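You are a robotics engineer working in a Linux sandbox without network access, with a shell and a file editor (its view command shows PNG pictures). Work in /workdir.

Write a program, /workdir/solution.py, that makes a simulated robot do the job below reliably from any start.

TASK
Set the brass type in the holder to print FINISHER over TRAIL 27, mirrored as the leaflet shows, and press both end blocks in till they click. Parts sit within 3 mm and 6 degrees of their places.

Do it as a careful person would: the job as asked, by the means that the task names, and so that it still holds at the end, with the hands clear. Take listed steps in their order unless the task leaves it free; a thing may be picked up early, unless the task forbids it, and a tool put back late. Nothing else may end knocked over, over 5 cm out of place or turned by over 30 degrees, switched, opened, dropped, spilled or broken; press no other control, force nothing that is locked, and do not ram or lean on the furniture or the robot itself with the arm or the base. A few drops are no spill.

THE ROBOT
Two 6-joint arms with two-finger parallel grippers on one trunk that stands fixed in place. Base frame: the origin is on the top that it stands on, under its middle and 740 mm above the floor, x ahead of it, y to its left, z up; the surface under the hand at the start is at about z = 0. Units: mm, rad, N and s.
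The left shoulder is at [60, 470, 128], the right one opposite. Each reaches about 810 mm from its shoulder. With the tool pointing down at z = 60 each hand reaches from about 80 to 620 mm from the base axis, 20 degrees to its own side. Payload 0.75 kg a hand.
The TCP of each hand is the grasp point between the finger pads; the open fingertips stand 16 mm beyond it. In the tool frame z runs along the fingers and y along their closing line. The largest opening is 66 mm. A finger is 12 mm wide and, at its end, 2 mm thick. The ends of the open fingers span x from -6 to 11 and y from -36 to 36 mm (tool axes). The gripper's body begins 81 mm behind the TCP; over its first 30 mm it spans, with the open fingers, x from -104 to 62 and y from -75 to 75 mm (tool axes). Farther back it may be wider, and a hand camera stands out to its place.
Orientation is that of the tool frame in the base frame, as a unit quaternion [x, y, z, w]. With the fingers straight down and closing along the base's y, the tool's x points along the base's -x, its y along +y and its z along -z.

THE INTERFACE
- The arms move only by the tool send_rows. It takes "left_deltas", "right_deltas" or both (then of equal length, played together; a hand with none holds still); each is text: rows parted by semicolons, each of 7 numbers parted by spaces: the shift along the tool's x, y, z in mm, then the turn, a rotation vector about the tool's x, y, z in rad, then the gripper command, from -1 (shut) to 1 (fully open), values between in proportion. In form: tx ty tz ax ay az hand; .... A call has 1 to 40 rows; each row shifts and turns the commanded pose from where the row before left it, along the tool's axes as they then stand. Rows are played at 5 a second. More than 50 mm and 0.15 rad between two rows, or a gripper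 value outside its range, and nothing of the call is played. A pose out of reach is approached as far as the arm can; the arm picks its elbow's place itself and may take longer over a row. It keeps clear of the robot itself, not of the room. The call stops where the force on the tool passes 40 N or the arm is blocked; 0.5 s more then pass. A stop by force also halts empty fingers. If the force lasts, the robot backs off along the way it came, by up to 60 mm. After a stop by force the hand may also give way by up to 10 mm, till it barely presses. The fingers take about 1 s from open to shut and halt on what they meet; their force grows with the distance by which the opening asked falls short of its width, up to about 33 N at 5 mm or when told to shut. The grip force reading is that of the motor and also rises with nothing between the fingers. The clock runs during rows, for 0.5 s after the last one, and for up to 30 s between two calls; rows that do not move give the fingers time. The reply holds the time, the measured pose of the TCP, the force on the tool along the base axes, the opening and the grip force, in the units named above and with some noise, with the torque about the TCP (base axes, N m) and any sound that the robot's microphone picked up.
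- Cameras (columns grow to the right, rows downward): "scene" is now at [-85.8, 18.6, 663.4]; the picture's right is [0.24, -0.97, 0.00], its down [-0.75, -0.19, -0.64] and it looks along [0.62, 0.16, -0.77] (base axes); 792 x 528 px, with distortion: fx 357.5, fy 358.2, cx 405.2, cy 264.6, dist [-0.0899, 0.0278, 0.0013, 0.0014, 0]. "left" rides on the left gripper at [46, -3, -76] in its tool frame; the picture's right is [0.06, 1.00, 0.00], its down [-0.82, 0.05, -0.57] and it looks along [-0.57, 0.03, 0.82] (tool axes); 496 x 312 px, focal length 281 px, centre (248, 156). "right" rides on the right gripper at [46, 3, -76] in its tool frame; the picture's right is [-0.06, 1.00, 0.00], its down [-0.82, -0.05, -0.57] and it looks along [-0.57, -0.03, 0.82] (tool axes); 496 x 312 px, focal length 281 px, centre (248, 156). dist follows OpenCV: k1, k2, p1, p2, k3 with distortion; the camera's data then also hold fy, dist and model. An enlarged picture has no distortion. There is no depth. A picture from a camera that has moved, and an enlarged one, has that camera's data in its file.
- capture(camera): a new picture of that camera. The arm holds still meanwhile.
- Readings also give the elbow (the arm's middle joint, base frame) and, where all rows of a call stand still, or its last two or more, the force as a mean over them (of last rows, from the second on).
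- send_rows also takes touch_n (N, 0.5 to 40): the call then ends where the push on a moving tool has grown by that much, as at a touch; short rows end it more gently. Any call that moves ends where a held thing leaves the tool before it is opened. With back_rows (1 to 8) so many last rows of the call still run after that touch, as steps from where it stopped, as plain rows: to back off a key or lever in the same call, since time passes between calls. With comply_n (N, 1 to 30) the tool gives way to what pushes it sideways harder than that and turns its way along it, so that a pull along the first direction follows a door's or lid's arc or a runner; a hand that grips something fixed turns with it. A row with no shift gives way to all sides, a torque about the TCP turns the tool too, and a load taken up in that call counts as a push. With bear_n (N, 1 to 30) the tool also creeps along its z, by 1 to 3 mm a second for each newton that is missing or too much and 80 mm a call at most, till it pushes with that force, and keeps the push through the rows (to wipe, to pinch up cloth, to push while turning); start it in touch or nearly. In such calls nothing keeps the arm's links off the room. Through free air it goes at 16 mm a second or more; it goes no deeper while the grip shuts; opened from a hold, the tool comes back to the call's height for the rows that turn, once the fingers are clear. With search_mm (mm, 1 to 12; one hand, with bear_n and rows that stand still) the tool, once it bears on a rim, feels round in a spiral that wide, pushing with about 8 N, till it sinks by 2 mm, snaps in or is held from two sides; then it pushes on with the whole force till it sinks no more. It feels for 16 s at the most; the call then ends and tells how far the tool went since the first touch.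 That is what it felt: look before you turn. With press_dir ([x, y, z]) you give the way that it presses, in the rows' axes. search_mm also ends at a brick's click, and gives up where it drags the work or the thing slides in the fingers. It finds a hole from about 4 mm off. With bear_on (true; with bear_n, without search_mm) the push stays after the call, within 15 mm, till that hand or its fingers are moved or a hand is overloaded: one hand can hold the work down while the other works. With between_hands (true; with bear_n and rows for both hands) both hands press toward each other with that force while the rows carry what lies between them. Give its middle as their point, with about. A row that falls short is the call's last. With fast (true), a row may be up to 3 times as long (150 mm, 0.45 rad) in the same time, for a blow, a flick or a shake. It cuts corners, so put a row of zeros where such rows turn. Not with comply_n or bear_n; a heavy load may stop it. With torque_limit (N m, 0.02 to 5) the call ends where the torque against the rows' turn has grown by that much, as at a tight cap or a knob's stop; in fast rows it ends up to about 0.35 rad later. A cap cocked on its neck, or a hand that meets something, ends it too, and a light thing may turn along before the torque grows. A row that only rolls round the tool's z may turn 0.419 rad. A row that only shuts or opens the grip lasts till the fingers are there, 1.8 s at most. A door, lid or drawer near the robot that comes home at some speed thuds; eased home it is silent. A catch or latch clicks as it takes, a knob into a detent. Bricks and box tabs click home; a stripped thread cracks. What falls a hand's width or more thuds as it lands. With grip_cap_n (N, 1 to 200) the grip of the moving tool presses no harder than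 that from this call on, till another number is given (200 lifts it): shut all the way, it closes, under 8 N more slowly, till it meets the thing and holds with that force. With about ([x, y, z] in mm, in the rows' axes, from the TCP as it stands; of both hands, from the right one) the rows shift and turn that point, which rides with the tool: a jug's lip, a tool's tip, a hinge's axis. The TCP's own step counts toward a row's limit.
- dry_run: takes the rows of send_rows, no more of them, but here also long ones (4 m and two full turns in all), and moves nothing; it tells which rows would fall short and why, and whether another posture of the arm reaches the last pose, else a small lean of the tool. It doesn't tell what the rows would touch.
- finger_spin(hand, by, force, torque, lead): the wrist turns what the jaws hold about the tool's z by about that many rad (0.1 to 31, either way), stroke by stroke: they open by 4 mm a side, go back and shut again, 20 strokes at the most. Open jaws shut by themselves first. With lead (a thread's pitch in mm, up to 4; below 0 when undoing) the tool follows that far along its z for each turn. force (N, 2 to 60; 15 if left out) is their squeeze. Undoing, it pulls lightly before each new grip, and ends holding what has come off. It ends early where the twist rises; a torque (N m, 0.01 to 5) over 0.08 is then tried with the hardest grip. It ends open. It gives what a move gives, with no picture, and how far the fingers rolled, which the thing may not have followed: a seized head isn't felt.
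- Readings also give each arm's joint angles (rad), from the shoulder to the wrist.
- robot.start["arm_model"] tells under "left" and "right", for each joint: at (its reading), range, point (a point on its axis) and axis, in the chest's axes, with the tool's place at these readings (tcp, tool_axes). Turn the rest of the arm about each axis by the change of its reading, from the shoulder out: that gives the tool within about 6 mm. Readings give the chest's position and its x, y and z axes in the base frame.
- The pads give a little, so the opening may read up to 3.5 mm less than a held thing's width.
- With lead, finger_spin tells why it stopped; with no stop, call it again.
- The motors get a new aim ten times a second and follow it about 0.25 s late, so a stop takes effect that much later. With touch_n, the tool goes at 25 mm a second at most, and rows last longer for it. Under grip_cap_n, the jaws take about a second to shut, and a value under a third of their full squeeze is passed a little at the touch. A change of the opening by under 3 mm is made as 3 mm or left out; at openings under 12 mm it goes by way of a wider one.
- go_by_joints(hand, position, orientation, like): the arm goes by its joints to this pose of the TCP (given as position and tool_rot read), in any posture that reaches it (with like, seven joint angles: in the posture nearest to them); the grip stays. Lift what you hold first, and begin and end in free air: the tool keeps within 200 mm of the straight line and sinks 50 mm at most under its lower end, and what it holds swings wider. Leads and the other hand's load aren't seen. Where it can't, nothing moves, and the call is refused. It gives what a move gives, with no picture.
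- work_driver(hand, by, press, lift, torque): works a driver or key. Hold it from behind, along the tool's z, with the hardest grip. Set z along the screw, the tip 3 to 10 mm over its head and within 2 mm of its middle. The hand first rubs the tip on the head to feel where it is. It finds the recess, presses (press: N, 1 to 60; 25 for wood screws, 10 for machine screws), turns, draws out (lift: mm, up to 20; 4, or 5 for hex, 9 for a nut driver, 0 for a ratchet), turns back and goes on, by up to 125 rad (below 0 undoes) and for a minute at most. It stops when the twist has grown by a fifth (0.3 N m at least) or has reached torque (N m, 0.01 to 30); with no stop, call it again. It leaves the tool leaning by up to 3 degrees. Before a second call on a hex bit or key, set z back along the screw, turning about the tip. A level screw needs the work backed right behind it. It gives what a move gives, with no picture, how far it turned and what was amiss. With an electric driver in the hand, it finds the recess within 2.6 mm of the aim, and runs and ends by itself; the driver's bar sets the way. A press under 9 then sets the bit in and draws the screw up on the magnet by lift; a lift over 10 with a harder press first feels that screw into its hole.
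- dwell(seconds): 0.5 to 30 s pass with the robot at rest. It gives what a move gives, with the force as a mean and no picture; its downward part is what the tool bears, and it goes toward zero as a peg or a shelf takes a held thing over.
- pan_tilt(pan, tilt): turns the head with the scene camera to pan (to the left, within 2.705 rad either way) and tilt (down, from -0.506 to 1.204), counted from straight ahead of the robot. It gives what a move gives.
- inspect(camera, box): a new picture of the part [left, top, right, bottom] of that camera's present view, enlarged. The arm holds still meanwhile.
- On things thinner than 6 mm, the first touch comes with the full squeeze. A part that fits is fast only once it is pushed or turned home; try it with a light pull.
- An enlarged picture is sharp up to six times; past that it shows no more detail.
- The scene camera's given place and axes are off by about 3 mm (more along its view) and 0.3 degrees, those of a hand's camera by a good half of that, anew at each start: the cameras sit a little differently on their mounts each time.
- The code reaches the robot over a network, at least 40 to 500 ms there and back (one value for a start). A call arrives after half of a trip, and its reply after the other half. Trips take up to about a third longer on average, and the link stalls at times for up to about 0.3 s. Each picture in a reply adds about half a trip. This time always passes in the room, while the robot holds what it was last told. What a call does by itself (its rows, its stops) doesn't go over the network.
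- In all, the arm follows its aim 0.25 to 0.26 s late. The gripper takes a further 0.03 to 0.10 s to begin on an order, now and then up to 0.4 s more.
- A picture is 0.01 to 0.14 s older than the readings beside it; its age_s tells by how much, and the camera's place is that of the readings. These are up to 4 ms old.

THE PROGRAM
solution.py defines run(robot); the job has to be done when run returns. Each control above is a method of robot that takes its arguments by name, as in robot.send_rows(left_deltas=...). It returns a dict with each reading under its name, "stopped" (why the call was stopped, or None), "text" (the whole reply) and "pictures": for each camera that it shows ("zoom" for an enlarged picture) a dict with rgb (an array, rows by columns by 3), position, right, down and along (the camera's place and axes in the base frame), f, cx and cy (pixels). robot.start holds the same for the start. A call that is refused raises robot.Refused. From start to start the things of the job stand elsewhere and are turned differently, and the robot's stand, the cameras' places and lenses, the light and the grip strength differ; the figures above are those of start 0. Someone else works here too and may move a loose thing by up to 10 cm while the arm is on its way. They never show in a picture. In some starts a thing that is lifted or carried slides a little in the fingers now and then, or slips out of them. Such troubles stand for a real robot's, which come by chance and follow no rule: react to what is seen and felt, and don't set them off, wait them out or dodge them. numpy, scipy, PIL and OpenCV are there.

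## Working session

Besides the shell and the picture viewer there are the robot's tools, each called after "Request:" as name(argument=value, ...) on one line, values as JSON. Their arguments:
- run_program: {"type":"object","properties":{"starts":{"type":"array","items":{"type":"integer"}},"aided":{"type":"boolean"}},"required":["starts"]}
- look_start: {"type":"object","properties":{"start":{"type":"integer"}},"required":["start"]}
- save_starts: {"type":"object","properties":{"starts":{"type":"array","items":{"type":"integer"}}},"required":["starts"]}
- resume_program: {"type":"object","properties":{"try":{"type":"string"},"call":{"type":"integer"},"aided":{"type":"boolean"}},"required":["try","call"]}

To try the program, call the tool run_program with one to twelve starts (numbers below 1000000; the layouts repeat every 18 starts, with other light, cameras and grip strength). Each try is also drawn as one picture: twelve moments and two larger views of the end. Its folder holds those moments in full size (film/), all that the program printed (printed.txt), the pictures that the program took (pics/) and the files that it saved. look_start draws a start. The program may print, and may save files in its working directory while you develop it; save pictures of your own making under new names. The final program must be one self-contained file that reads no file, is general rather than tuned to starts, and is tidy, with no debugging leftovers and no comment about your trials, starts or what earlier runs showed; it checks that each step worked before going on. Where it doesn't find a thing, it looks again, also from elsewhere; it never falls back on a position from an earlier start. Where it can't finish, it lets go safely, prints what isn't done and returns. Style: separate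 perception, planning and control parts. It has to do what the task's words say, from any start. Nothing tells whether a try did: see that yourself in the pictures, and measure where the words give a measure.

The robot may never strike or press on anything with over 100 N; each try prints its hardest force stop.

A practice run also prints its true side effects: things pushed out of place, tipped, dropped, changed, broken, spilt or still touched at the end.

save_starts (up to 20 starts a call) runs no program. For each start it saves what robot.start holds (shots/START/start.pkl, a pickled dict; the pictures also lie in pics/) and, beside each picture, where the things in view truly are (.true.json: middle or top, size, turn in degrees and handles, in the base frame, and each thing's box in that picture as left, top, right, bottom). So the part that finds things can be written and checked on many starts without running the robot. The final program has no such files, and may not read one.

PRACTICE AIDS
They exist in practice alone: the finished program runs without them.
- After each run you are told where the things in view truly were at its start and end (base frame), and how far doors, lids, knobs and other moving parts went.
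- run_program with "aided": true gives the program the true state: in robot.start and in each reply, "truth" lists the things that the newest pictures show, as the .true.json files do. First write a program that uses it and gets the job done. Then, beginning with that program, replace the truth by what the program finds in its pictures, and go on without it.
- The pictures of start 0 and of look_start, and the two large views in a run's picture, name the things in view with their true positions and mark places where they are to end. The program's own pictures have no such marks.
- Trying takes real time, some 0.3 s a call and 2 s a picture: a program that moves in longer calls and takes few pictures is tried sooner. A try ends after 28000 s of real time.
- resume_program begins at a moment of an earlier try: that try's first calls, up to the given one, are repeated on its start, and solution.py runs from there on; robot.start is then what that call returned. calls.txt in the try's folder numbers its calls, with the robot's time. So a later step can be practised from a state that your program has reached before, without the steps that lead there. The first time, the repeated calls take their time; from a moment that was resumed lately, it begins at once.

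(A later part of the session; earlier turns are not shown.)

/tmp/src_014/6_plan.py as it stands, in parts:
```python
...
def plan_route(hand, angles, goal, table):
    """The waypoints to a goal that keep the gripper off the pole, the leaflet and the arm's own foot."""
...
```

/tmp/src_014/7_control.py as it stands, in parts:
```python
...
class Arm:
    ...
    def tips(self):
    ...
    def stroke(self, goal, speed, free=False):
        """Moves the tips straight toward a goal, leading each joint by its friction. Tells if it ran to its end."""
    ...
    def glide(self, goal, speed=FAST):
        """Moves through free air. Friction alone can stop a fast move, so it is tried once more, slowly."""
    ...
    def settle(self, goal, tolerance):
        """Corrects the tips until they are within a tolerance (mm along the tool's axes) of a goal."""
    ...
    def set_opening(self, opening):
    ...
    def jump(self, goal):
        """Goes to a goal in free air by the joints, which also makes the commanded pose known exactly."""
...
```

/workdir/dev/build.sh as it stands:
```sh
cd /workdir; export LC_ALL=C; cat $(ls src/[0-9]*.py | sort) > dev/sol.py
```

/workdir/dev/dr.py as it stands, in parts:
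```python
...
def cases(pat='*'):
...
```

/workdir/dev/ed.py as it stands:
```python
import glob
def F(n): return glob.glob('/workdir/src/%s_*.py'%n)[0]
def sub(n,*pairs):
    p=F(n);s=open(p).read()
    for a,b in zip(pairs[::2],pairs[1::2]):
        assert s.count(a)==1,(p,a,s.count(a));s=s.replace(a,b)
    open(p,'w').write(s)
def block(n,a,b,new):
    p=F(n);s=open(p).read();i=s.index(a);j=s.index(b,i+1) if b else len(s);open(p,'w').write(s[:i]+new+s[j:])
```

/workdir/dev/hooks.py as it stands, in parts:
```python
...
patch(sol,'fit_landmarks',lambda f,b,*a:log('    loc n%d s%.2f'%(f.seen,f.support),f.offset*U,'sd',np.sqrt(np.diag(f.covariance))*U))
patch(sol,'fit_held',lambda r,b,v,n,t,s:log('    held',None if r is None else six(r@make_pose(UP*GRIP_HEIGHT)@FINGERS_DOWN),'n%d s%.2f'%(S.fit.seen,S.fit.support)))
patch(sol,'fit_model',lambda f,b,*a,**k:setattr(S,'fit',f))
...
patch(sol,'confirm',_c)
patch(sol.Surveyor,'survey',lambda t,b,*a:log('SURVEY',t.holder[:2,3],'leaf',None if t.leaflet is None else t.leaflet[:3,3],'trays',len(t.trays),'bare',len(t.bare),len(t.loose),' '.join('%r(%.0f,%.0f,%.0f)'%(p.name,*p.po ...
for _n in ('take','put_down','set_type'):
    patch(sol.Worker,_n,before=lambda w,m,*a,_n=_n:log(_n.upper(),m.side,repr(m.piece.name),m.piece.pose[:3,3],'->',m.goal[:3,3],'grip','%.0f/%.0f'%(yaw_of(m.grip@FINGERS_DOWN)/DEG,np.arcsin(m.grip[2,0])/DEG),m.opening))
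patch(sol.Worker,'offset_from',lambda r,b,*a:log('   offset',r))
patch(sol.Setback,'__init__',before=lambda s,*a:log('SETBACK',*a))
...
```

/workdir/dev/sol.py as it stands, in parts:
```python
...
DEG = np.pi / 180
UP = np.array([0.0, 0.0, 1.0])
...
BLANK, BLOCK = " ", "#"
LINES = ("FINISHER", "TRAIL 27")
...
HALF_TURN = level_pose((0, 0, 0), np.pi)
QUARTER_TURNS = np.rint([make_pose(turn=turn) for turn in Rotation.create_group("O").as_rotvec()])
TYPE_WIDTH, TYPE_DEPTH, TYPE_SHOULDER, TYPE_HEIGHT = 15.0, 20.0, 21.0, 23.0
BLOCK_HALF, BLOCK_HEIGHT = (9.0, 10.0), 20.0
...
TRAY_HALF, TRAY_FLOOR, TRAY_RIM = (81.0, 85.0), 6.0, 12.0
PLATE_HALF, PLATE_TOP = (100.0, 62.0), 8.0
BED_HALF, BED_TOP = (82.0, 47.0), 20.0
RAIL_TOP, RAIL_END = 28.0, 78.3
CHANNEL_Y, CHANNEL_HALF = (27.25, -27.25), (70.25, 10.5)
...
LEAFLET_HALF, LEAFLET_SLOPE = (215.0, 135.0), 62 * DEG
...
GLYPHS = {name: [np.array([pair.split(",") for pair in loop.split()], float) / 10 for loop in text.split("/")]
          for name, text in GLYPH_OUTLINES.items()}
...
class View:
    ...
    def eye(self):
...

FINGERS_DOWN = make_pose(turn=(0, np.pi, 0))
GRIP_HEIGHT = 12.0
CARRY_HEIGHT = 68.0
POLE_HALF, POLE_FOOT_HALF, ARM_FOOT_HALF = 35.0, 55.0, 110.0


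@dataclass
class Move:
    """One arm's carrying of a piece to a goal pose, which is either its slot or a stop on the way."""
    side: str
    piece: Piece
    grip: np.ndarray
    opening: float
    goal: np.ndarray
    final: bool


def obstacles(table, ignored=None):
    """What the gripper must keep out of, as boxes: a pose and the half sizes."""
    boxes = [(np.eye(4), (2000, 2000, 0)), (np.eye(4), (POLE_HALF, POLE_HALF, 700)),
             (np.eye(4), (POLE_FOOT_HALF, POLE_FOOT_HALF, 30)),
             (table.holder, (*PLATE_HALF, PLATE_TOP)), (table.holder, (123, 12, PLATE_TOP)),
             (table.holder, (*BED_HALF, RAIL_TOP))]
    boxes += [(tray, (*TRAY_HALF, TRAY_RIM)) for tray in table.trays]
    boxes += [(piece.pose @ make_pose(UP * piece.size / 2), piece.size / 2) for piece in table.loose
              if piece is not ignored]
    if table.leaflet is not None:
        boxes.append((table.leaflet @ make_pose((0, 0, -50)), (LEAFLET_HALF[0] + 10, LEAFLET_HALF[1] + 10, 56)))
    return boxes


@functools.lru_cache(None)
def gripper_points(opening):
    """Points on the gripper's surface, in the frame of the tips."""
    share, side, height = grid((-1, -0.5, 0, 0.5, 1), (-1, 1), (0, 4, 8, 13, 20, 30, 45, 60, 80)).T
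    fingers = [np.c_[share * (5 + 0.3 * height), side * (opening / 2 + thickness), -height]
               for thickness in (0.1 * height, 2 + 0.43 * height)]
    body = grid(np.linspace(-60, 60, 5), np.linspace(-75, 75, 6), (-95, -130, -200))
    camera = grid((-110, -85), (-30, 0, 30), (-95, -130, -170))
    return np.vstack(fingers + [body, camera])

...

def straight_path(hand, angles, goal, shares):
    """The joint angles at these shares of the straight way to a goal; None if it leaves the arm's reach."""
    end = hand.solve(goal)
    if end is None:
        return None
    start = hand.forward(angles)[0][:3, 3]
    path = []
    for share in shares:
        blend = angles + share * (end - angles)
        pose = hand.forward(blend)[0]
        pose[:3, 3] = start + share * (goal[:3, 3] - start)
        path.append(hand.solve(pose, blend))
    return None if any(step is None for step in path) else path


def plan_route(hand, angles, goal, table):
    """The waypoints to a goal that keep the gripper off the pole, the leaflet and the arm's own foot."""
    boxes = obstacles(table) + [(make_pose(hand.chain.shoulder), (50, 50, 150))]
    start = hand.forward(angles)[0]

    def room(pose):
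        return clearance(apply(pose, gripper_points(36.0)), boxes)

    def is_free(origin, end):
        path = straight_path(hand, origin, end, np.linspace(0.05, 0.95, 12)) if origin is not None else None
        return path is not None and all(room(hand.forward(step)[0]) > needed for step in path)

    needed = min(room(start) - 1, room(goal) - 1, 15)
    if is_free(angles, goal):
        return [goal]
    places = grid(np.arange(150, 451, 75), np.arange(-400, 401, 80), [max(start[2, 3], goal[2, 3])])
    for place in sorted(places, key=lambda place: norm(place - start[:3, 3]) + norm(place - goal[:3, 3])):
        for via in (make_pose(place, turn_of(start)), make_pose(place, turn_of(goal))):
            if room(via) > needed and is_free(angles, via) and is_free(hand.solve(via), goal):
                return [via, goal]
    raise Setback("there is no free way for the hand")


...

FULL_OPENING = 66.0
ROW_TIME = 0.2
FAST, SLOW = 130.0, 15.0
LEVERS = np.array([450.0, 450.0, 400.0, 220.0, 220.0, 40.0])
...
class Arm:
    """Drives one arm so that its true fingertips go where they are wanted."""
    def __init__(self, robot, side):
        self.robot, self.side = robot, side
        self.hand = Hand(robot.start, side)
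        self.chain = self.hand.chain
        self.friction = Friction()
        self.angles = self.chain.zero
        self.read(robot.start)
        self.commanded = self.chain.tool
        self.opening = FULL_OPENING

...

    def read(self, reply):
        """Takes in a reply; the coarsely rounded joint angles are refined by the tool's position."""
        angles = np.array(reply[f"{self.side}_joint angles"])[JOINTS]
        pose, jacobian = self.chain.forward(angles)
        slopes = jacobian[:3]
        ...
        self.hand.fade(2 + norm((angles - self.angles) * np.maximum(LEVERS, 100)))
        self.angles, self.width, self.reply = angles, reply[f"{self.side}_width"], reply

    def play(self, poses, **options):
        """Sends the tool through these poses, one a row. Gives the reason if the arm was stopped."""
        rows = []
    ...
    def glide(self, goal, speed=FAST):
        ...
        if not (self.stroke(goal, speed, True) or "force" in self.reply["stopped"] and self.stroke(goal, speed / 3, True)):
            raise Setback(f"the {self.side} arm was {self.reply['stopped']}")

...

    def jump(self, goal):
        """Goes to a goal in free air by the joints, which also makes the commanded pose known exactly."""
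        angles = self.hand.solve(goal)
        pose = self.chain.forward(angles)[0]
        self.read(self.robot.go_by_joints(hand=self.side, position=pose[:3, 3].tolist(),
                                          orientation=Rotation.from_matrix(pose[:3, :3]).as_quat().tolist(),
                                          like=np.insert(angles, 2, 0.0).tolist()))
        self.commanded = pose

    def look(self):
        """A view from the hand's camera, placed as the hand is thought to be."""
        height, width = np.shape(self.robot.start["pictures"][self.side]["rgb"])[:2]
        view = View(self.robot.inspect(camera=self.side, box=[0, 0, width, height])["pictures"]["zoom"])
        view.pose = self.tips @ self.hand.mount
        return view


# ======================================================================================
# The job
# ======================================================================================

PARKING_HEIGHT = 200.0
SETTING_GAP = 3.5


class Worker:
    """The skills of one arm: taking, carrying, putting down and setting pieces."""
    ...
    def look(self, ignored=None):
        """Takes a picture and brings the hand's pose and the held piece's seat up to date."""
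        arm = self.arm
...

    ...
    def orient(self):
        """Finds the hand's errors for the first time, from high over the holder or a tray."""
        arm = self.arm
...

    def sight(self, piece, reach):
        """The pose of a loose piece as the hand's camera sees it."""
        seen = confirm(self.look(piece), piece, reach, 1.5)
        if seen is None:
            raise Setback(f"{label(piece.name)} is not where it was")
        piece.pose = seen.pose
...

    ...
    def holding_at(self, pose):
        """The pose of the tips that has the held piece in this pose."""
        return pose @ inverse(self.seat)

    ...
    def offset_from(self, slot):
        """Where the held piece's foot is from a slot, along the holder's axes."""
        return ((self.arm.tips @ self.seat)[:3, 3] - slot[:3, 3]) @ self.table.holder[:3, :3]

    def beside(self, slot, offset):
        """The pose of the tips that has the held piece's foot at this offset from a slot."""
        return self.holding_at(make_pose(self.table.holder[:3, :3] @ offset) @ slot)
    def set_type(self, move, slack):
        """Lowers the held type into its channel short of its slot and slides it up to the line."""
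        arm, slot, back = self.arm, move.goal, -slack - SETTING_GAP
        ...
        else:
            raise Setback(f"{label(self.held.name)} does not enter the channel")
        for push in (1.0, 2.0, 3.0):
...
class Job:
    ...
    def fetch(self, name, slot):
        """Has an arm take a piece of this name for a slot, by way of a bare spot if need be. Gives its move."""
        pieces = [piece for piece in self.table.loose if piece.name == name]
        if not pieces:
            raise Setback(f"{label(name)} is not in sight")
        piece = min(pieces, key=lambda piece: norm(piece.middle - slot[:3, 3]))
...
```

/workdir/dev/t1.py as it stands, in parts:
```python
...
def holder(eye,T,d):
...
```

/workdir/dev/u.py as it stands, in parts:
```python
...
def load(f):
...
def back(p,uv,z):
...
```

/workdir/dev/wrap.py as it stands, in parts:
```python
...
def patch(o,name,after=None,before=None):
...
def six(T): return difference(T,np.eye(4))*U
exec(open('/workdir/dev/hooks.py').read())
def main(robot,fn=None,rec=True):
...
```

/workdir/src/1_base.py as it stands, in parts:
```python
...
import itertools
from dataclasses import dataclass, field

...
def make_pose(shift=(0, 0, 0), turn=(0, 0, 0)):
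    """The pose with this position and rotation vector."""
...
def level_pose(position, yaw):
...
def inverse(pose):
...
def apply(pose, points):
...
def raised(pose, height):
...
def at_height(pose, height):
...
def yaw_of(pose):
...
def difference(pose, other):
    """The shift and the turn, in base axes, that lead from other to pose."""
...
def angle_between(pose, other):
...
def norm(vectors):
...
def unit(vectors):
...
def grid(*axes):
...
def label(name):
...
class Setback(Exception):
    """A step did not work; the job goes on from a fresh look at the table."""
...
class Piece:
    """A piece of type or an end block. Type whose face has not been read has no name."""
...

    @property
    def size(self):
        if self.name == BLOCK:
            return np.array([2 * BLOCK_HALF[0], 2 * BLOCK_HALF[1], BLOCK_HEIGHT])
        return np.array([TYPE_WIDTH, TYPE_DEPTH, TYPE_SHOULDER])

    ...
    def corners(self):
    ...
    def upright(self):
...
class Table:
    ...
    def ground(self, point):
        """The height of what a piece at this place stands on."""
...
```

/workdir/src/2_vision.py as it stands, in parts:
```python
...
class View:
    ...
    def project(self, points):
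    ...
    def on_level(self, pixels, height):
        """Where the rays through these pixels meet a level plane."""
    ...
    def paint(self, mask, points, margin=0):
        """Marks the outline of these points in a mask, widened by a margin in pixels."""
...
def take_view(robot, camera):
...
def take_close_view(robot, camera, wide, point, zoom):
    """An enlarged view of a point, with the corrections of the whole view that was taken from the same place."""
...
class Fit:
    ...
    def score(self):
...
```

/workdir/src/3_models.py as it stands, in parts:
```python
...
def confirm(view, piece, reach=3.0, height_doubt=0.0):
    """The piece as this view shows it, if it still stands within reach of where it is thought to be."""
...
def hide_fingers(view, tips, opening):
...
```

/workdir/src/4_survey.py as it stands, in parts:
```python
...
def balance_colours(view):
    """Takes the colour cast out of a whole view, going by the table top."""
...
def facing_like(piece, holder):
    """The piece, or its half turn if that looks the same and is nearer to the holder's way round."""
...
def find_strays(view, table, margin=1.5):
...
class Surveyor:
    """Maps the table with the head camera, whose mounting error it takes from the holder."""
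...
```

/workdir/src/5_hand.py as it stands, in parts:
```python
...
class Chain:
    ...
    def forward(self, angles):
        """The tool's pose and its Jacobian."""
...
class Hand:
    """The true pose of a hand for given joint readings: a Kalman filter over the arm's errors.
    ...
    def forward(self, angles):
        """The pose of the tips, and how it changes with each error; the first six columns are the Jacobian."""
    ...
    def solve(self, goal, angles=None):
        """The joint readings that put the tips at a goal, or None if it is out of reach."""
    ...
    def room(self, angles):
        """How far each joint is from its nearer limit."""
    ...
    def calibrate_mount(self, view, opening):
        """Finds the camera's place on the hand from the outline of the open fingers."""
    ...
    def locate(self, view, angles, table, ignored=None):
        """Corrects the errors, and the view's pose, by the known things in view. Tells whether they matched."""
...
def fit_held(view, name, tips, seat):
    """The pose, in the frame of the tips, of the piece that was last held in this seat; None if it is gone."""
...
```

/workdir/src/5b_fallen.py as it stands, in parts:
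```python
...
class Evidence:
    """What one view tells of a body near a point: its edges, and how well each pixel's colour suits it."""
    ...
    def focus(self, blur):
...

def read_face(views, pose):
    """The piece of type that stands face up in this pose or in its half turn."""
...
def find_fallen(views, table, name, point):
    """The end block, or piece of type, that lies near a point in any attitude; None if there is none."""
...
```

```bash
cd /workdir && python3 - <<'E'
import sys;sys.path.insert(0,'/workdir/dev')
from ed import *
sub('5b',"def read_face(",'''def confirm_fallen(view, table, piece, reach):
    """Like confirm, for a piece in any attitude."""
    others = replace(table, loose=[other for other in table.loose if other is not piece])
    evidence = Evidence(view, others, piece.name, piece.middle)
    evidence.focus(0.8)
    steps = np.arange(-reach, reach + 0.1, 0.5)
    shifts = grid(steps, steps, [0.0])
    scores = evidence.score(np.tile(piece.pose[:3, :3], (len(shifts), 1, 1)), piece.middle + shifts)
    return Piece(piece.name, make_pose(shifts[scores.argmax()]) @ piece.pose) if scores.max() > 0.5 else None


def read_face(''')
sub(1,"import dataclass, field","import dataclass, field, replace")
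block(6,"FINGERS_DOWN =","def straight_path",'''FINGERS_DOWN = make_pose(turn=(0, np.pi, 0))
CARRY_HEIGHT, SURVEY_HEIGHT = 68.0, 200.0
POLE_HALF, POLE_FOOT_HALF = 35.0, 55.0
CHANNEL_OPENING = 30.0
GRIP_OFFSETS = ((0, 0, -1.5), (0, 0, -5), (4, 0, -2), (-4, 0, -2))
ELBOW_BENDS = (0.85, 0.6, 0.3)  # a nearly straight arm is the last resort: friction drowns what it feels
MOST_LEAN = 21 * DEG  # a piece that is let go leaning less than this tips onto its lowest side


@dataclass
class Move:
    """One arm's carrying of a piece to a goal pose, which is either its final place or a stop on the way."""
    side: str
    piece: Piece
    grip: np.ndarray
    opening: float
    goal: np.ndarray
    final: bool


def slot_pose(table, line, index):
    """Where the piece with this index belongs in a line; the end block sits at the channel's other end."""
    x = BLOCK_HALF[0] - CHANNEL_HALF[0] if index == len(LINES[line]) else CHANNEL_HALF[0] - (index + 0.5) * TYPE_WIDTH
    return table.holder @ make_pose((x, CHANNEL_Y[line], BED_TOP))


def is_in_slot(piece, slot):
    miss = difference(inverse(slot) @ facing_like(piece, slot).pose, np.eye(4))
    return norm(miss[:3]) < (2.8 if piece.name in GLYPHS else 4.5) and norm(miss[3:]) < 6 * DEG


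def obstacles(table, ignored=None):
    """What the gripper must keep out of, as boxes: their poses and their half sizes."""
    boxes = [(np.eye(4), (2000, 2000, 0)), (np.eye(4), (POLE_HALF, POLE_HALF, 700)),
             (np.eye(4), (POLE_FOOT_HALF, POLE_FOOT_HALF, 30)), (table.holder, (*PLATE_HALF, PLATE_TOP)),
             (table.holder, (123, 12, PLATE_TOP)), (table.holder, (*BED_HALF, BED_TOP))]
    for y, side in itertools.product(CHANNEL_Y, (-1, 1)):
        rail, wall = (0, y + side * (CHANNEL_HALF[1] + RAIL_WIDTH / 2), 0), (side * (RAIL_END - 4), y, 0)
        boxes += [(table.holder @ make_pose(rail), (RAIL_END, RAIL_WIDTH / 2, RAIL_TOP)),
                  (table.holder @ make_pose(wall), (4, CHANNEL_HALF[1], RAIL_TOP))]
    boxes += [(tray, (*TRAY_HALF, TRAY_RIM)) for tray in table.trays]
    boxes += [(carton, CARTON_HALF) for carton in table.cartons]
    boxes += [(piece.pose @ make_pose(UP * piece.size / 2), piece.size / 2) for piece in table.pieces
              if piece is not ignored]
    if table.leaflet is not None:
        boxes.append((table.leaflet @ make_pose((0, 0, -50)), (LEAFLET_HALF[0] + 10, LEAFLET_HALF[1] + 10, 56)))
    return tuple(np.array(part) for part in zip(*boxes))


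@functools.lru_cache(None)
def gripper_points(opening):
    """Points on the gripper's surface, in the frame of the tips."""
    share, side, height = grid((-1, -0.5, 0, 0.5, 1), (-1, 1), (0, 4, 8, 13, 20, 30, 45, 60, 80)).T
    fingers = [np.c_[share * (5 + 0.3 * height), side * (opening / 2 + thickness), -height]
               for thickness in (0.1 * height, 2 + 0.43 * height)]
    body = grid(np.linspace(-62, 62, 5), np.linspace(-75, 75, 9), (-95, -130, -200))
    motor = grid((-110, -85), np.linspace(-30, 30, 4), (-95, -130, -170))
    return np.vstack(fingers + [body, motor])


def clearance(points, boxes):
    """How far the nearest of these points is from the nearest box; negative inside."""
    poses, halves = boxes
    return (abs((points - poses[:, None, :3, 3]) @ poses[:, :3, :3]) - halves[:, None]).max(-1).min()


def pitched(degrees):
    return make_pose(turn=(0, degrees * DEG, 0))


def slant(tips):
    """How far the fingers point away from straight down."""
    return np.arccos(np.clip(-tips[2, 2], -1, 1))


def drawn_back(tips):
    """The pose from which the open fingers come in along their length."""
    return tips @ make_pose(UP * max(CARRY_HEIGHT - tips[2, 3], 30) / tips[2, 2])


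def has_room(tips, opening, boxes):
    poses = (tips, tips @ make_pose(-15 * UP), drawn_back(tips), raised(tips, 40))
    return all(clearance(apply(pose, gripper_points(opening)), boxes) > 1.5 for pose in poses)


def reaches(hand, tips, bend=ELBOW_BENDS[-1]):
    """Whether a hand can work at this pose and above it, with its elbow bent at least so far."""
    solutions = (hand.solve(pose) for pose in (drawn_back(tips), raised(tips, 40)))
    return all(angles is not None and np.all(hand.room(angles) > (0.1, 0.1, bend, 0.1, 0.1, 0.15)) for angles in solutions)


def holds(piece):
    """The grips at a piece's middle that take it from above by two opposite sides; the steepest first."""
    middle = make_pose(UP * piece.size / 2)
    grips = [middle @ turn @ pitched(pitch) for turn in QUARTER_TURNS for pitch in range(-40, 50, 10)]
    grips = [grip for grip in grips if slant(piece.pose @ grip) < 45 * DEG and abs((piece.pose @ grip)[2, 1]) < 0.6]
    return sorted(grips, key=lambda grip: slant(piece.pose @ grip) - 0.03 * grip[1, 1] - 0.03 * abs(grip[1, 1]))


def plan_grip(hand, piece, hold, boxes, bend, offsets=GRIP_OFFSETS):
    """A grip near this hold, and an opening, for which the fingers have room; None if there is none."""
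    if reaches(hand, piece.pose @ hold, bend):
        for offset, spare in itertools.product(offsets, (16, 8)):
            grip, opening = hold @ make_pose(offset), float(round(abs(hold[:3, 1]) @ piece.size + spare))
            if has_room(piece.pose @ grip, opening, boxes):
                return grip, opening
    return None


def plan_setting(hand, piece, slot, boxes, bend):
    """The move that takes a piece straight to its slot, with the camera on the line's open side."""
    for hold in holds(piece):
        across = hold[1, 1] > 0.9 or (piece.name == BLOCK and hold[1, 1] < -0.9)
        if across and slant(hold) < 15 * DEG and hold[2, 0] < 0.01:
            goal = slot if hold[1, 1] > 0 else slot @ HALF_TURN
            found = plan_grip(hand, piece, hold, boxes, bend, GRIP_OFFSETS[:1])
            if found and reaches(hand, goal @ found[0]):
                return Move(hand.side, piece, *found, goal, True)
    return None


def settled(attitude):
    """The attitude into which a leaning body tips."""
    axis = attitude[:3, abs(attitude[2, :3]).argmax()]
    tilt = np.cross(axis * np.sign(axis[2]), UP)
    return make_pose(turn=unit(tilt) * np.arcsin(norm(tilt))) @ attitude


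def resting_on(spot, piece, attitude):
    """The piece in an attitude, with its middle over a spot and its lowest corner on it."""
    turned = Piece(piece.name, attitude)
    return Piece(piece.name, make_pose(spot - np.r_[turned.middle[:2], turned.corners[:, 2].min()]) @ attitude)


def best_release(grip):
    """The cost and the attitude of letting a piece go from this grip so that it ends most nearly upright."""
    options = []
    for pitch in range(-30, 40, 10):
        attitude = FINGERS_DOWN @ pitched(pitch) @ inverse(grip)
        lean = angle_between(attitude, settled(attitude))
        if lean < MOST_LEAN:
            options.append((abs(pitch * DEG) + 3 * lean + 4 * (1 - settled(attitude)[2, 2]), attitude))
    return min(options, key=lambda option: option[0])


def free_spots(table, boxes, effort):
    """The bare spots with room for a piece: those of least effort, and a thinner choice of the others."""
    spots = sorted((spot for spot in table.bare if clearance(spot[None] + 32 * UP, boxes) > 31), key=effort)
    return spots[:8] + spots[8:120:6]


def landings(hand, piece, grip, opening, spots, boxes, heading):
    """The poses on bare spots in which a hand can let a piece go, each with the piece as it then rests."""
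    attitude = best_release(grip)[1]
    for turn, spot in itertools.product((0, 45, -45, 90, -90, 135, -135, 180), spots):
        turned = level_pose((0, 0, 0), heading - yaw_of(settled(attitude)) + turn * DEG) @ attitude
        goal = resting_on(spot, piece, turned).pose
        if has_room(goal @ grip, opening, boxes) and reaches(hand, goal @ grip, ELBOW_BENDS[1]):
            yield goal, resting_on(spot, piece, settled(turned))


def plan_transfer(hands, table, piece, slot, boxes, bend, least=-1):
    """The move that puts a piece on a bare spot, as nearly upright as can be, from where it can go on.

    From there the first of the hands must be able to set it, or else to turn it up further.
    The height of its z must end as least or more: 1 is upright, 0 on its side, -1 upside down.
    """
    def effort(spot):
        reach = max(norm((spot - either.chain.shoulder)[:2]) for either in (hand, hands[0]))
        return norm(spot - piece.middle) + norm(spot - slot[:3, 3]) + 6 * max(reach - 480, 0)

    def leads_on(rested):
        if rested.upright:
            return not piece.upright or plan_setting(hands[0], rested, slot, boxes, bend + 0.05)
        return plan_transfer([hand], table, rested, slot, boxes, bend, round(rested.pose[2, 2]) + 1)

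    options = [hold for hold in holds(piece) if settled(best_release(hold)[1])[2, 2] > least - 0.5]
    options.sort(key=lambda hold: round(slant(piece.pose @ hold) + best_release(hold)[0], 2))
    grips = ((hand, plan_grip(hand, piece, hold, boxes, bend)) for hold in options for hand in hands)
    for hand, (grip, opening) in itertools.islice((pair for pair in grips if pair[1]), 4):
        spots = free_spots(table, boxes, effort)
        for goal, rested in itertools.islice(landings(hand, piece, grip, opening, spots, boxes, yaw_of(slot)), 0, 100, 3):
            if leads_on(rested):
                return Move(hand.side, piece, grip, opening, goal, False)
    return None


def plan_move(hands, table, piece, slot, direct=True):
    """The next move of a piece toward a slot; None if no hand can take it."""
    hands = sorted(hands, key=lambda hand: norm(hand.chain.shoulder - table.holder[:3, 3]))
    if not reaches(hands[0], slot @ FINGERS_DOWN):
        hands.reverse()
    boxes = obstacles(table, piece)
    for bend in ELBOW_BENDS:
        move = ((direct and plan_setting(hands[0], piece, slot, boxes, bend))
                or plan_transfer(hands, table, piece, slot, boxes, bend, 1 if piece.upright else -1))
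        if move:
            return move
    return None


def plan_circling(hand, table, point):
    """The poses from which a hand's camera sees a point from up to four sides."""
    toward = np.arctan2(*(point - hand.chain.shoulder)[1::-1])
    poses = [level_pose((*point[:2], CARRY_HEIGHT + 10), toward + turn * DEG) @ FINGERS_DOWN @ make_pose((70, 0, 0))
             for turn in (-135, -45, 45, 135)]
    return [pose for pose in poses if has_room(pose, 66.0, obstacles(table)) and reaches(hand, pose)]


def plan_lookouts(hand, table):
    """The high poses from which a hand's camera sees its side of the table."""
    inward = -np.sign(hand.chain.shoulder[1])
    poses = [at_height(level_pose(hand.chain.shoulder, inward * turn * DEG) @ make_pose((reach, 0, 0)) @ FINGERS_DOWN,
                       SURVEY_HEIGHT - 40) for turn in (80, 45, 10, -25) for reach in (220, 380)]
    return [pose for pose in poses if has_room(pose, 66.0, obstacles(table)) and reaches(hand, pose)]


''')
sub(6,"    boxes = obstacles(table) + [(make_pose(hand.chain.shoulder), (50, 50, 150))]\n","    poses, halves = obstacles(table)\n    boxes = np.r_[poses, [make_pose(hand.chain.shoulder)]], np.r_[halves, [(50, 50, 150)]]\n")
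sub(7,"FULL_OPENING = 66.0\n","FULL_OPENING = 66.0\nPAD_GIVE = 1.0\n",
"        self.angles = self.chain.zero\n","        self.angles, self.clicks = self.chain.zero, 0\n",
"    def read(self, reply):",'''    @property
    def gripping(self):
        return self.opening == 0 and self.width > 8 and self.reply[f"{self.side}_grasp_force"] > 5

    def read(self, reply):''',
'''reply[f"{self.side}_width"], reply
''','''reply[f"{self.side}_width"], reply
        self.clicks += any(line.startswith("heard") and ("snap" in line or "click" in line)
                           for line in reply["text"].splitlines())
''','''raise Setback(f"the {self.side} arm was {self.reply['stopped']}")''','''raise Setback(f"the {self.side} arm was {self.reply['stopped'].split(';')[0]}")''')
block(7,"    def jump(",None,'''    def jump(self, goal):
        """Goes to a goal in free air by the joints, which also makes the commanded pose known exactly."""
        angles = self.hand.solve(goal)
        pose = self.chain.forward(angles)[0]
        try:
            self.read(self.robot.go_by_joints(hand=self.side, position=pose[:3, 3].tolist(),
                                              orientation=Rotation.from_matrix(pose[:3, :3]).as_quat().tolist(),
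                                              like=np.insert(angles, 2, 0.0).tolist()))
        except self.robot.Refused:
            self.glide(goal)
        else:
            self.commanded = self.chain.forward(self.angles)[0] if self.reply["stopped"] else pose

    def look(self):
        """A view from the hand's camera, placed as the hand is thought to be."""
        view = take_view(self.robot, self.side)
        view.pose = self.tips @ self.hand.mount
        return view

    def look_closer(self, wide, point):
        view = take_close_view(self.robot, self.side, wide, point, 3)
        hide_fingers(view, self.tips, self.width)
        return view


''')
E
cat > src/8_job.py <<'E'
class Worker:
    """The skills of one arm: looking, taking, carrying, putting down, setting and pressing."""

    def __init__(self, robot, side):
        self.arm = Arm(robot, side)
        self.table = None
        self.held = self.seat = None
        self.parked = self.calibrated = self.oriented = self.located = self.watching = False

    def look(self, ignored=None):
        """Takes a picture and brings the hand's pose and the held piece's seat up to date."""
        arm = self.arm
        view = arm.look()
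        if self.held is not None:
            self.check_seat(view)
            view.paint(view.hidden, Piece(self.held.name, arm.tips @ self.seat).corners, 5)
        hide_fingers(view, arm.tips, arm.width)
        self.located = arm.hand.locate(view, arm.angles, self.table, ignored)
        return view

    def check_seat(self, view):
        arm = self.arm
        if not arm.gripping:
            raise Setback(f"{label(self.held.name)} has slipped out of the fingers")
        seat = fit_held(view, self.held.name, arm.tips, self.seat) if self.watching else self.seat
        if seat is not None:
            self.seat = seat
        elif arm.tips[2, 3] > CARRY_HEIGHT - 10:
            raise Setback(f"{label(self.held.name)} has slid in the fingers")

    def rise(self, height=CARRY_HEIGHT):
        if self.arm.tips[2, 3] < height - 6:
            self.arm.glide(at_height(self.arm.tips, height))

    def travel(self, goal):
        self.rise()
        self.parked = False
        for waypoint in plan_route(self.arm.hand, self.arm.angles, goal, self.table):
            self.arm.glide(waypoint)

    def park(self):
        """Takes the empty hand out of the head camera's view and the other arm's way."""
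        arm = self.arm
        if self.parked:
            return
        shoulder = arm.chain.shoulder
        goal = make_pose((shoulder[0] + 240, shoulder[1] + 70 * (shoulder[1] > 0), SURVEY_HEIGHT)) @ FINGERS_DOWN
        if self.table is None:
            self.rise(SURVEY_HEIGHT - 50)
        else:
            self.travel(goal)
        arm.jump(goal)
        self.parked = True
        self.calibrated = self.calibrated or arm.hand.calibrate_mount(arm.look(), arm.width)

    def orient(self):
        """Finds the hand's errors for the first time, from high over the holder or a tray."""
        shoulder = self.arm.chain.shoulder
        for thing in sorted([self.table.holder] + self.table.trays, key=lambda pose: norm(pose[:3, 3] - shoulder)):
            toward = (thing[:3, 3] - shoulder) * (1, 1, 0)
            place = shoulder + unit(toward) * np.clip(norm(toward) - 20, 250, 520)
            for height in (120, 90):
                self.travel(at_height(level_pose(place, np.arctan2(toward[1], toward[0])) @ FINGERS_DOWN, height))
                self.look()
            if self.located:
                self.oriented = True
                return
        raise Setback(f"the {self.arm.side} hand's camera does not find the holder or a tray")

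    def circle(self, point):
        """Close views of a point from all the sides that the hand can reach."""
        views = []
        self.arm.opening = FULL_OPENING
        for pose in plan_circling(self.arm.hand, self.table, point):
            self.travel(pose)
            views.append(self.arm.look_closer(self.look(), point))
        return views

    def sight(self, piece, reach):
        """The pose of a loose piece as the hand's camera sees it."""
        view = self.look(piece)
        seen = confirm(view, piece, reach, 1.5) if piece.upright else confirm_fallen(view, self.table, piece, reach)
        if seen is None:
            raise Setback(f"{label(piece.name)} is not where it was")
        piece.pose = seen.pose
        return seen.pose

    def take(self, move):
        """Picks a piece up. It leaves the map even if this fails, so that it is then examined anew."""
        arm, piece = self.arm, move.piece
        arm.opening = move.opening
        self.travel(drawn_back(piece.pose @ move.grip))
        try:
            arm.settle(self.sight(piece, 9) @ move.grip @ make_pose(-17 * UP), (1.5, 1.5, 3))
            arm.settle(self.sight(piece, 3) @ move.grip, (1.2, 1.0, 1.0))
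        finally:
            self.table.loose.remove(piece)
        miss = difference(inverse(arm.tips) @ piece.pose @ move.grip, np.eye(4))
        if norm(miss[:3]) > 4:
            raise Setback(f"the fingers did not get round {label(piece.name)}")
        arm.set_opening(0.0)
        if abs(arm.width + PAD_GIVE - abs(move.grip[:3, 1]) @ piece.size) > (1.2 if piece.upright else 3.5):
            raise Setback(f"the fingers did not close squarely on {label(piece.name)}")
        self.held, self.watching = piece, piece.upright
        self.seat = make_pose(miss[:3] * (1, 0, 1), miss[3:] * (0, 1, 0)) @ inverse(move.grip)
        self.rise(max(CARRY_HEIGHT, arm.tips[2, 3] + 20))
        self.look()

    def holding_at(self, pose):
        """The pose of the tips that has the held piece in this pose."""
        return pose @ inverse(self.seat)

    def release(self, opening):
        """Lets go and draws the hand back. An upright piece is checked and returns to the map."""
        piece, self.held = self.held, None
        pose = self.arm.tips @ self.seat
        self.arm.set_opening(opening)
        self.arm.glide(drawn_back(self.arm.tips))
        if self.watching:
            piece.pose = at_height(level_pose(pose[:3, 3], yaw_of(pose)), self.table.ground(pose[:3, 3]))
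            self.table.loose.append(piece)
            piece.pose = at_height(self.sight(piece, 4), self.table.ground(pose[:3, 3]))

    def put_down(self, goal, opening):
        self.travel(at_height(self.holding_at(goal), CARRY_HEIGHT))
        self.look()
        self.arm.glide(self.holding_at(raised(goal, 7)))
        self.look()
        self.arm.stroke(self.holding_at(raised(goal, -1)), SLOW)
        self.release(opening)

    def free_hand(self):
        """Empties the hand after a setback: what it still holds goes onto a bare spot."""
        arm = self.arm
        if self.held is not None:
            arm.set_opening(0.0)
        if self.held is not None and arm.gripping:
            self.watching = False
            boxes, opening = obstacles(self.table), float(round(arm.width) + 16)
            spots = free_spots(self.table, boxes, lambda spot: norm(spot - self.held.middle))
            found = landings(arm.hand, self.held, inverse(self.seat), opening, spots, boxes, yaw_of(self.table.holder))
            self.put_down(next(found, [self.held.pose])[0], opening)
        self.held = None
        if arm.opening == 0:
            arm.set_opening(max(arm.width + 8, 12.0))
        if arm.tips[2, 3] < CARRY_HEIGHT - 6:
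            arm.glide(drawn_back(arm.tips))

    def offset_from(self, slot):
        """Where the held piece's foot is from a slot, along the holder's axes."""
        return ((self.arm.tips @ self.seat)[:3, 3] - slot[:3, 3]) @ self.table.holder[:3, :3]

    def beside(self, slot, offset):
        """The pose of the tips that has the held piece's foot at this offset from a slot."""
        return self.holding_at(make_pose(self.table.holder[:3, :3] @ offset) @ slot)

    def enter_channel(self, slot, above, below):
        """Lowers the held piece into its channel; above and below are how far short of its slot it keeps."""
        arm = self.arm
        self.travel(at_height(self.beside(slot, (-above, 0, 0)), CARRY_HEIGHT))
        self.look()
        grip = inverse(self.seat)
        if not (9 < grip[2, 3] < 18 and abs(grip[0, 3]) < 7 and slant(grip) < 28 * DEG):
            raise Setback(f"{label(self.held.name)} sits badly in the fingers")
        arm.settle(self.beside(slot, (-above, 0, 32)), (3, 3, 8))
        for _ in range(5):
            arm.glide(self.beside(slot, (-above, 0, 12)), 3 * SLOW)
            self.look()
            arm.settle(self.beside(slot, (-below, 0, 11)), (1.2, 0.8, 2))
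            arm.stroke(self.beside(slot, (-below, 0, 2)), SLOW)
            self.look()
            if self.offset_from(slot)[2] < 5:
                return
        raise Setback(f"{label(self.held.name)} does not enter the channel")

    def set_type(self, slot, slack):
        """Lowers the held type into its channel short of its slot and slides it up to the line."""
        self.enter_channel(slot, slack + 3.5, slack + 3.5)
        for push in (1.0, 2.0, 3.0):
            self.arm.stroke(self.beside(slot, (push, 0, 0.5)), SLOW)
            self.look()
            if self.offset_from(slot)[0] > -0.7:
                break
        self.release(CHANNEL_OPENING)

    def set_block(self, slot):
        """Lowers the held end block into its slot and presses on it with the fingertips. Tells if it clicked."""
        arm = self.arm
        self.enter_channel(slot, 0.5, 0.0)
        clicks = arm.clicks
        arm.stroke(self.beside(slot, (0, 0, 1)), SLOW)
        self.release(CHANNEL_OPENING)
        top = level_pose(apply(slot, BLOCK_HEIGHT * UP), yaw_of(self.table.holder)) @ FINGERS_DOWN
        arm.set_opening(8.0)
        arm.settle(raised(top, 10), (1, 1, 2))
        before = arm.clicks
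        for depth in (6, 10, 14, 18, 23, 30):
            if not arm.stroke(raised(top, -depth), SLOW) or arm.clicks > before:
                break
        self.rise()
        return arm.clicks > clicks


# ======================================================================================
# The job
# ======================================================================================

PATIENCE = 12  # rounds in a row without a further piece set


class Job:
    """Works in rounds. Each begins with a fresh map of the table and goes on until a step fails."""

    def __init__(self, robot):
        self.surveyor = Surveyor(robot)
        self.workers = {side: Worker(robot, side) for side in ("left", "right")}
        self.hands = [worker.arm.hand for worker in self.workers.values()]
        self.table = None
        self.clicked = [False] * len(LINES)
        self.spare_homes, self.upset = {}, set()

    @property
    def progress(self):
        return sum(map(len, self.table.lines)) if self.table else 0

    def undone(self):
        """What is left to do, in words."""
        left = []
        for line, text in enumerate(LINES):
            count = len(self.table.lines[line]) if self.table else 0
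            if count < len(text):
                left.append(f'"{text[count:]}" of the line "{text}" is not set')
            if count <= len(text):
                left.append(f'the end block of the line "{text}" is not clicked in')
        return left

    def worker(self, side):
        """The worker of this side, ready and with the other arm out of its way."""
        for other, worker in self.workers.items():
            if other != side:
                worker.park()
        if not self.workers[side].oriented:
            self.workers[side].orient()
        return self.workers[side]

    def withdraw(self):
        for worker in self.workers.values():
            worker.free_hand()
            worker.park()

    def survey(self):
        """Maps the table and sorts out which pieces already stand in their slots."""
        self.withdraw()
        self.table = table = self.surveyor.survey(self.table)
        for worker in self.workers.values():
            worker.table = table
        if self.missing() > 0:
            self.find_missing()
        for line, text in enumerate(LINES):
            for index, name in enumerate(text + BLOCK * self.clicked[line]):
                found = [piece for piece in table.loose if piece.name == name and is_in_slot(piece, slot_pose(table, line, index))]
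                if not found:
                    self.clicked[line] = False
                    break
                table.loose.remove(found[0])
                table.lines[line].append(found[0])

    def missing(self):
        """How many pieces the map lacks; one whose face is not read may be any."""
        names = [piece.name for piece in self.table.pieces]
        wanted = collections.Counter([*"".join(LINES), *BLOCK * len(LINES), *self.spare_homes])
        return sum((wanted - collections.Counter(names)).values()) - names.count(None)

    def strays(self):
        """The strays that the head camera shows, then those that the hands' cameras find all over the table."""
        yield from self.table.strays
        for hand in self.hands:
            for pose in plan_lookouts(hand, self.table):
                worker = self.worker(hand.side)
                worker.arm.opening = FULL_OPENING
                worker.travel(pose)
                view = worker.look()
                balance_colours(view)
                yield from find_strays(view, self.table, 5)

    def find_missing(self):
        """Examines strays from all sides until no piece is missing."""
        examined = []
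        for stray in self.strays():
            if any(other.name == stray.name and norm(other.point - stray.point) < 15 for other in examined):
                continue
            examined.append(stray)
            sides, _, side = max((len(plan_circling(hand, self.table, stray.point)), -norm(hand.chain.shoulder - stray.point),
                                  hand.side) for hand in self.hands)
            if sides + len(stray.views) < 2:
                continue
            views = stray.views + self.worker(side).circle(stray.point)
            while self.missing() > 0 and (piece := find_fallen(views, self.table, stray.name, stray.point)):
                self.table.loose.append(piece)
            if self.missing() <= 0:
                return

    def shift(self, move):
        worker = self.worker(move.side)
        worker.take(move)
        worker.put_down(move.goal, move.opening)

    def tidy(self):
        """Moves one piece that lies on the holder or is not upright to a bare spot. Tells if there was one.

        Where the fingers have no room at any of them, a neighbour is moved first.
        """
        astray = [piece for piece in self.table.loose if not piece.upright or self.table.ground(piece.middle) == BED_TOP]
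        astray.sort(key=lambda piece: -piece.middle[2])
        neighbours = [other for other in self.table.loose
                      if other not in astray and any(norm(other.middle - piece.middle) < 45 for piece in astray)]
        for piece in astray + neighbours:
            if move := plan_move(self.hands, self.table, piece, slot_pose(self.table, 0, 0), direct=False):
                self.upset.add(piece.name)
                self.shift(move)
                return True
        if astray:
            raise Setback(f"{label(astray[0].name)} has fallen where no hand can take it")
        return False

    def fetch(self, name, slot):
        """Has an arm take a piece of this name for a slot, by way of a bare spot if need be. Gives its move."""
        pieces = [piece for piece in self.table.loose if piece.name == name]
        if not pieces:
            raise Setback(f"{label(name)} is not in sight")
        piece = min(pieces, key=lambda piece: norm(piece.middle - slot[:3, 3]))
        for _ in range(3):
            move = plan_move(self.hands, self.table, piece, slot)
            if move is None:
                break
            if move.final:
                self.worker(move.side).take(move)
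                return move
            self.shift(move)
        raise Setback(f"{label(name)} cannot be brought to its place")

    def note_spares(self):
        """Notes where the spare type stands, and whether a falling piece has knocked any over or round."""
        spares = {piece.name: piece.pose for piece in self.table.loose if piece.name in GLYPHS.keys() - set("".join(LINES))}
        for name, home in self.spare_homes.items():
            pose = spares.get(name)
            if pose is None or (angle_between(pose, home) > 20 * DEG and norm(pose[:3, 3] - home[:3, 3]) < 25):
                self.upset.add(name)
        self.spare_homes.update({name: pose for name, pose in spares.items() if name not in self.upset})

    def restore_spares(self):
        for name in self.upset & self.spare_homes.keys() & {piece.name for piece in self.table.loose}:
            move = self.fetch(name, self.spare_homes[name])
            self.workers[move.side].put_down(move.goal, move.opening)
            self.upset.remove(name)

    def set_next(self, line):
        """Sets the next piece of a line, or its end block."""
        table, pieces = self.table, self.table.lines[line]
        name, slot = (LINES[line] + BLOCK)[len(pieces)], slot_pose(table, line, len(pieces))
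        move = self.fetch(name, slot)
        if name == BLOCK:
            self.clicked[line] = self.workers[move.side].set_block(move.goal)
            if not self.clicked[line]:
                raise Setback("an end block did not click")
        else:
            slack = -apply(inverse(slot_pose(table, line, len(pieces) - 1)), pieces[-1].middle)[0] if pieces else 0.0
            self.workers[move.side].set_type(move.goal, max(slack, 0.0))
        if not is_in_slot(move.piece, slot):
            raise Setback(f"{label(name)} is not in its slot")
        table.loose.remove(move.piece)
        pieces.append(move.piece)

    def work(self):
        """One round. Tells whether its map showed the job done."""
        self.survey()
        self.note_spares()
        if self.tidy():
            return False
        done = not self.undone()
        for with_block, (line, text) in itertools.product((False, True), enumerate(LINES)):
            while len(self.table.lines[line]) < len(text) + with_block:
                self.set_next(line)
        self.restore_spares()
        self.withdraw()
        return done


def run(robot):
    job = Job(robot)
    best = idle = 0
    while idle < PATIENCE:
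        try:
            if job.work():
                print("Both lines are set and both end blocks have clicked.")
                return
        except (Setback, robot.Refused) as setback:
            print(f"Setback: {setback}.")
        best, idle = max(best, job.progress), 0 if job.progress > best else idle + 1
    try:
        job.withdraw()
    except (Setback, robot.Refused) as setback:
        print(f"The hands could not be taken clear: {setback}.")
    print(f"Not done: {'; '.join(job.undone()) or 'the last check of the table'}.")
E
sh dev/build.sh; cd dev; python3 - <<'E'
s=open('hooks.py').read()
s=s.replace("six(r@make_pose(UP*GRIP_HEIGHT)@FINGERS_DOWN)","np.r_[apply(r,UP*12),np.arcsin(r[0,2])/DEG]")
a=s.index("for _n in ('take'");b=s.index("patch(sol.Worker,'offset_from'")
s=s[:a]+'''patch(sol.Worker,'take',before=lambda w,m:log('TAKE',m.side,repr(m.piece.name),m.piece.middle,'up',m.piece.pose[2,:3],'->',m.goal[:3,3],'up',m.goal[2,:3],'pitch %.0f/%.0f'%tuple(np.arcsin((p@m.grip)[2,0])/DEG for p in (m.piece.pose,m.goal)),m.opening,'final' if m.final else ''))
for _n in ('put_down','set_type','set_block','circle'):
    patch(sol.Worker,_n,before=lambda w,*a,_n=_n:log(_n.upper(),w.arm.side,a[0] if _n=='circle' else ''))
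patch(sol,'fit_body',lambda r,b,*a:setattr(S,'fb',r[0]))
def _ff(r,b,views,table,name,point):
    log('FALLEN',len(views),'%.2f'%S.fb,None if r is None else (r.name,r.middle.round(1).tolist(),r.pose[2,:3].round(2).tolist()))
    def pack(v): v=copy.copy(v);v.rgb=np.uint8(np.clip(v.rgb,0,255));return v.__dict__
    pickle.dump(([pack(v) for v in views],table,name,point),open('fallen%d.pkl'%S.n,'wb'))
patch(sol,'find_fallen',_ff)
patch(sol,'confirm_fallen',lambda r,b,v,t,p,*a:log('    confirm_fallen',None if r is None else r.middle-p.middle))
patch(sol,'plan_move',lambda r,b,*a,**k:(time.process_time()-b>1.5 or r is None) and log('PLAN',r is not None,'%.1fs'%(time.process_time()-b)),lambda *a,**k:time.process_time())
'''+s[b:]
s=s.replace("'bare',len(t.bare),len(t.loose),","'bare',len(t.bare),'strays',[(x.name,*x.point.round().astype(int).tolist()) for x in t.strays],len(t.loose),")
open('hooks.py','w').write(s)
E
cat > x.py <<'E'
from dr import *
import time,sys
C=cases();st=pickle.load(open('../shots/0/start.pkl','rb'));H=[Hand(st,s) for s in('left','right')]
for i in range(17):
    o=C[i];name='#' if i in(11,15) else None;V=[o['views'][0]]+o['views'][2:];t=o['table'];t.cartons=[];t.strays=[]
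    p=V[0].on_level(V[0].project(o['p']),t.ground(o['p'])+10)
    r=find_fallen(V,t,name,p)
    if r is None: print(i,None);continue
    cf=[confirm_fallen(v,t,r,6) for v in o['views'][2:]]
    out='%d %r %s %s'%(i,r.name,r.pose[2,:3].round(1),[None if c is None else round(float(norm(c.middle-r.middle)),1) for c in cf])
    for k in range(4):
        t.loose.append(r);t0=time.process_time();m=plan_move(H,t,r,slot_pose(t,0,0),False);t.loose.remove(r)
        out+=' | %.1fs '%(time.process_time()-t0)
        if m is None: out+='NONE';break
        out+='%s %.0f/%.0f %s %s'%(m.side[0],*(np.arcsin((p@m.grip)[2,0])/DEG for p in (m.piece.pose,m.goal)),m.goal[:2,3].round(),m.goal[2,:3].round(1))
        r=resting_on(Piece(name,m.goal).middle*(1,1,0),r,settled(m.goal))
        if r.upright: break
    print(out)
E
python3 x.py
```

```text
0 None [0.6 0.  0.8] [None, 0.5, 0.0, 0.0] | 0.1s l -10/30 [440. 260.] [0. 0. 1.]
1 None [0.6 0.  0.8] [0.0, 0.0, 0.0, 0.5] | 0.1s l -10/30 [440. 260.] [0. 0. 1.]
2 None [-0.  1. -0.] [1.6, 0.5, 0.0, 0.5] | 0.6s l -1/-0 [190. 160.] [ 0.  1. -0.] | 0.1s l -40/30 [204. 160.] [0.  0.3 0.9]
3 None [-1.  0. -0.] [0.0, 0.7, 1.8, 1.1] | 0.5s l 1/-0 [220. 150.] [-1.  0.  0.] | 0.1s l 40/-30 [220. 144.] [-0.3  0.   0.9]
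4 None [-1. -0.  0.] [0.5, 0.5, 0.7, 0.0] | 0.5s l -1/-0 [240. 210.] [-1.  0.  0.] | 0.1s l 40/-30 [240. 184.] [-0.3  0.   0.9]
5 None [-0.4  0.9 -0. ] [1.0, 0.5, 0.5, 0.5] | 0.2s l -2/20 [450. 180.] [-0.  1.  0.] | 0.1s l -40/30 [244. 160.] [0.  0.3 0.9]
6 None [-1.  0.  0.] [0.5, 0.0, 0.5, 0.7] | 0.4s r 39/-30 [217.   3.] [-0.3  0.   0.9]
7 None [-1. -0. -0.] [0.0, 0.5, 0.0, 0.0] | 0.6s l 2/-0 [160. 170.] [-1.  0.  0.] | 0.1s l 40/-30 [200. 144.] [-0.3  0.   0.9]
8 None [ 1.  0. -0.] [0.5, 0.0, 0.0, 1.1] | 0.2s l -1/-0 [280. 210.] [ 1.  0. -0.] | 0.1s l -40/30 [280. 196.] [0.3 0.  0.9]
9 None [ 0.9 -0.  -0.5] [0.5, 0.5, 0.5, 0.0] | 0.2s l -8/20 [280. 170.] [ 1.  0. -0.] | 0.1s l -40/30 [280. 156.] [0.3 0.  0.9]
10 None [-1. -0. -0.] [0.7, 0.5, 0.0, 0.0] | 0.3s l -10/-10 [280. 210.] [-1.  0.  0.] | 0.2s l 40/-30 [280. 204.] [-0.3  0.   0.9]
11 '#' [-0. -0. -1.] [1.6, 0.5, 0.5, 0.0] | 0.2s l 38/-30 [271. 160.] [ 0.  -0.9 -0.3] | 0.1s l -40/30 [277. 160.] [ 0.  -0.3  0.9]
12 None [-1. -0. -0.] [0.7, 0.5, 0.7, 0.0] | 0.3s l -0/-0 [270. 120.] [-1. -0.  0.] | 0.1s l -40/30 [280. 124.] [-0.3  0.   0.9]
13 None
14 None [-0.  1. -0.] [0.7, 0.0] | 0.1s l -41/30 [284.  60.] [0.  0.3 0.9]
15 '#' [-0.8 -0.  -0.6] [1.4, 0.5, 0.5, 0.0] | 0.2s l 5/-30 [280. 170.] [-1.  0.  0.] | 0.1s l 40/-30 [280. 163.] [-0.3  0.   0.9]
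16 None [-1. -0.  0.] [0.5, 0.0, 0.7, 0.0] | 0.5s l -1/-0 [270. 220.] [-1. -0.  0.] | 0.1s l -40/30 [280. 224.] [-0.3  0.   0.9]
```

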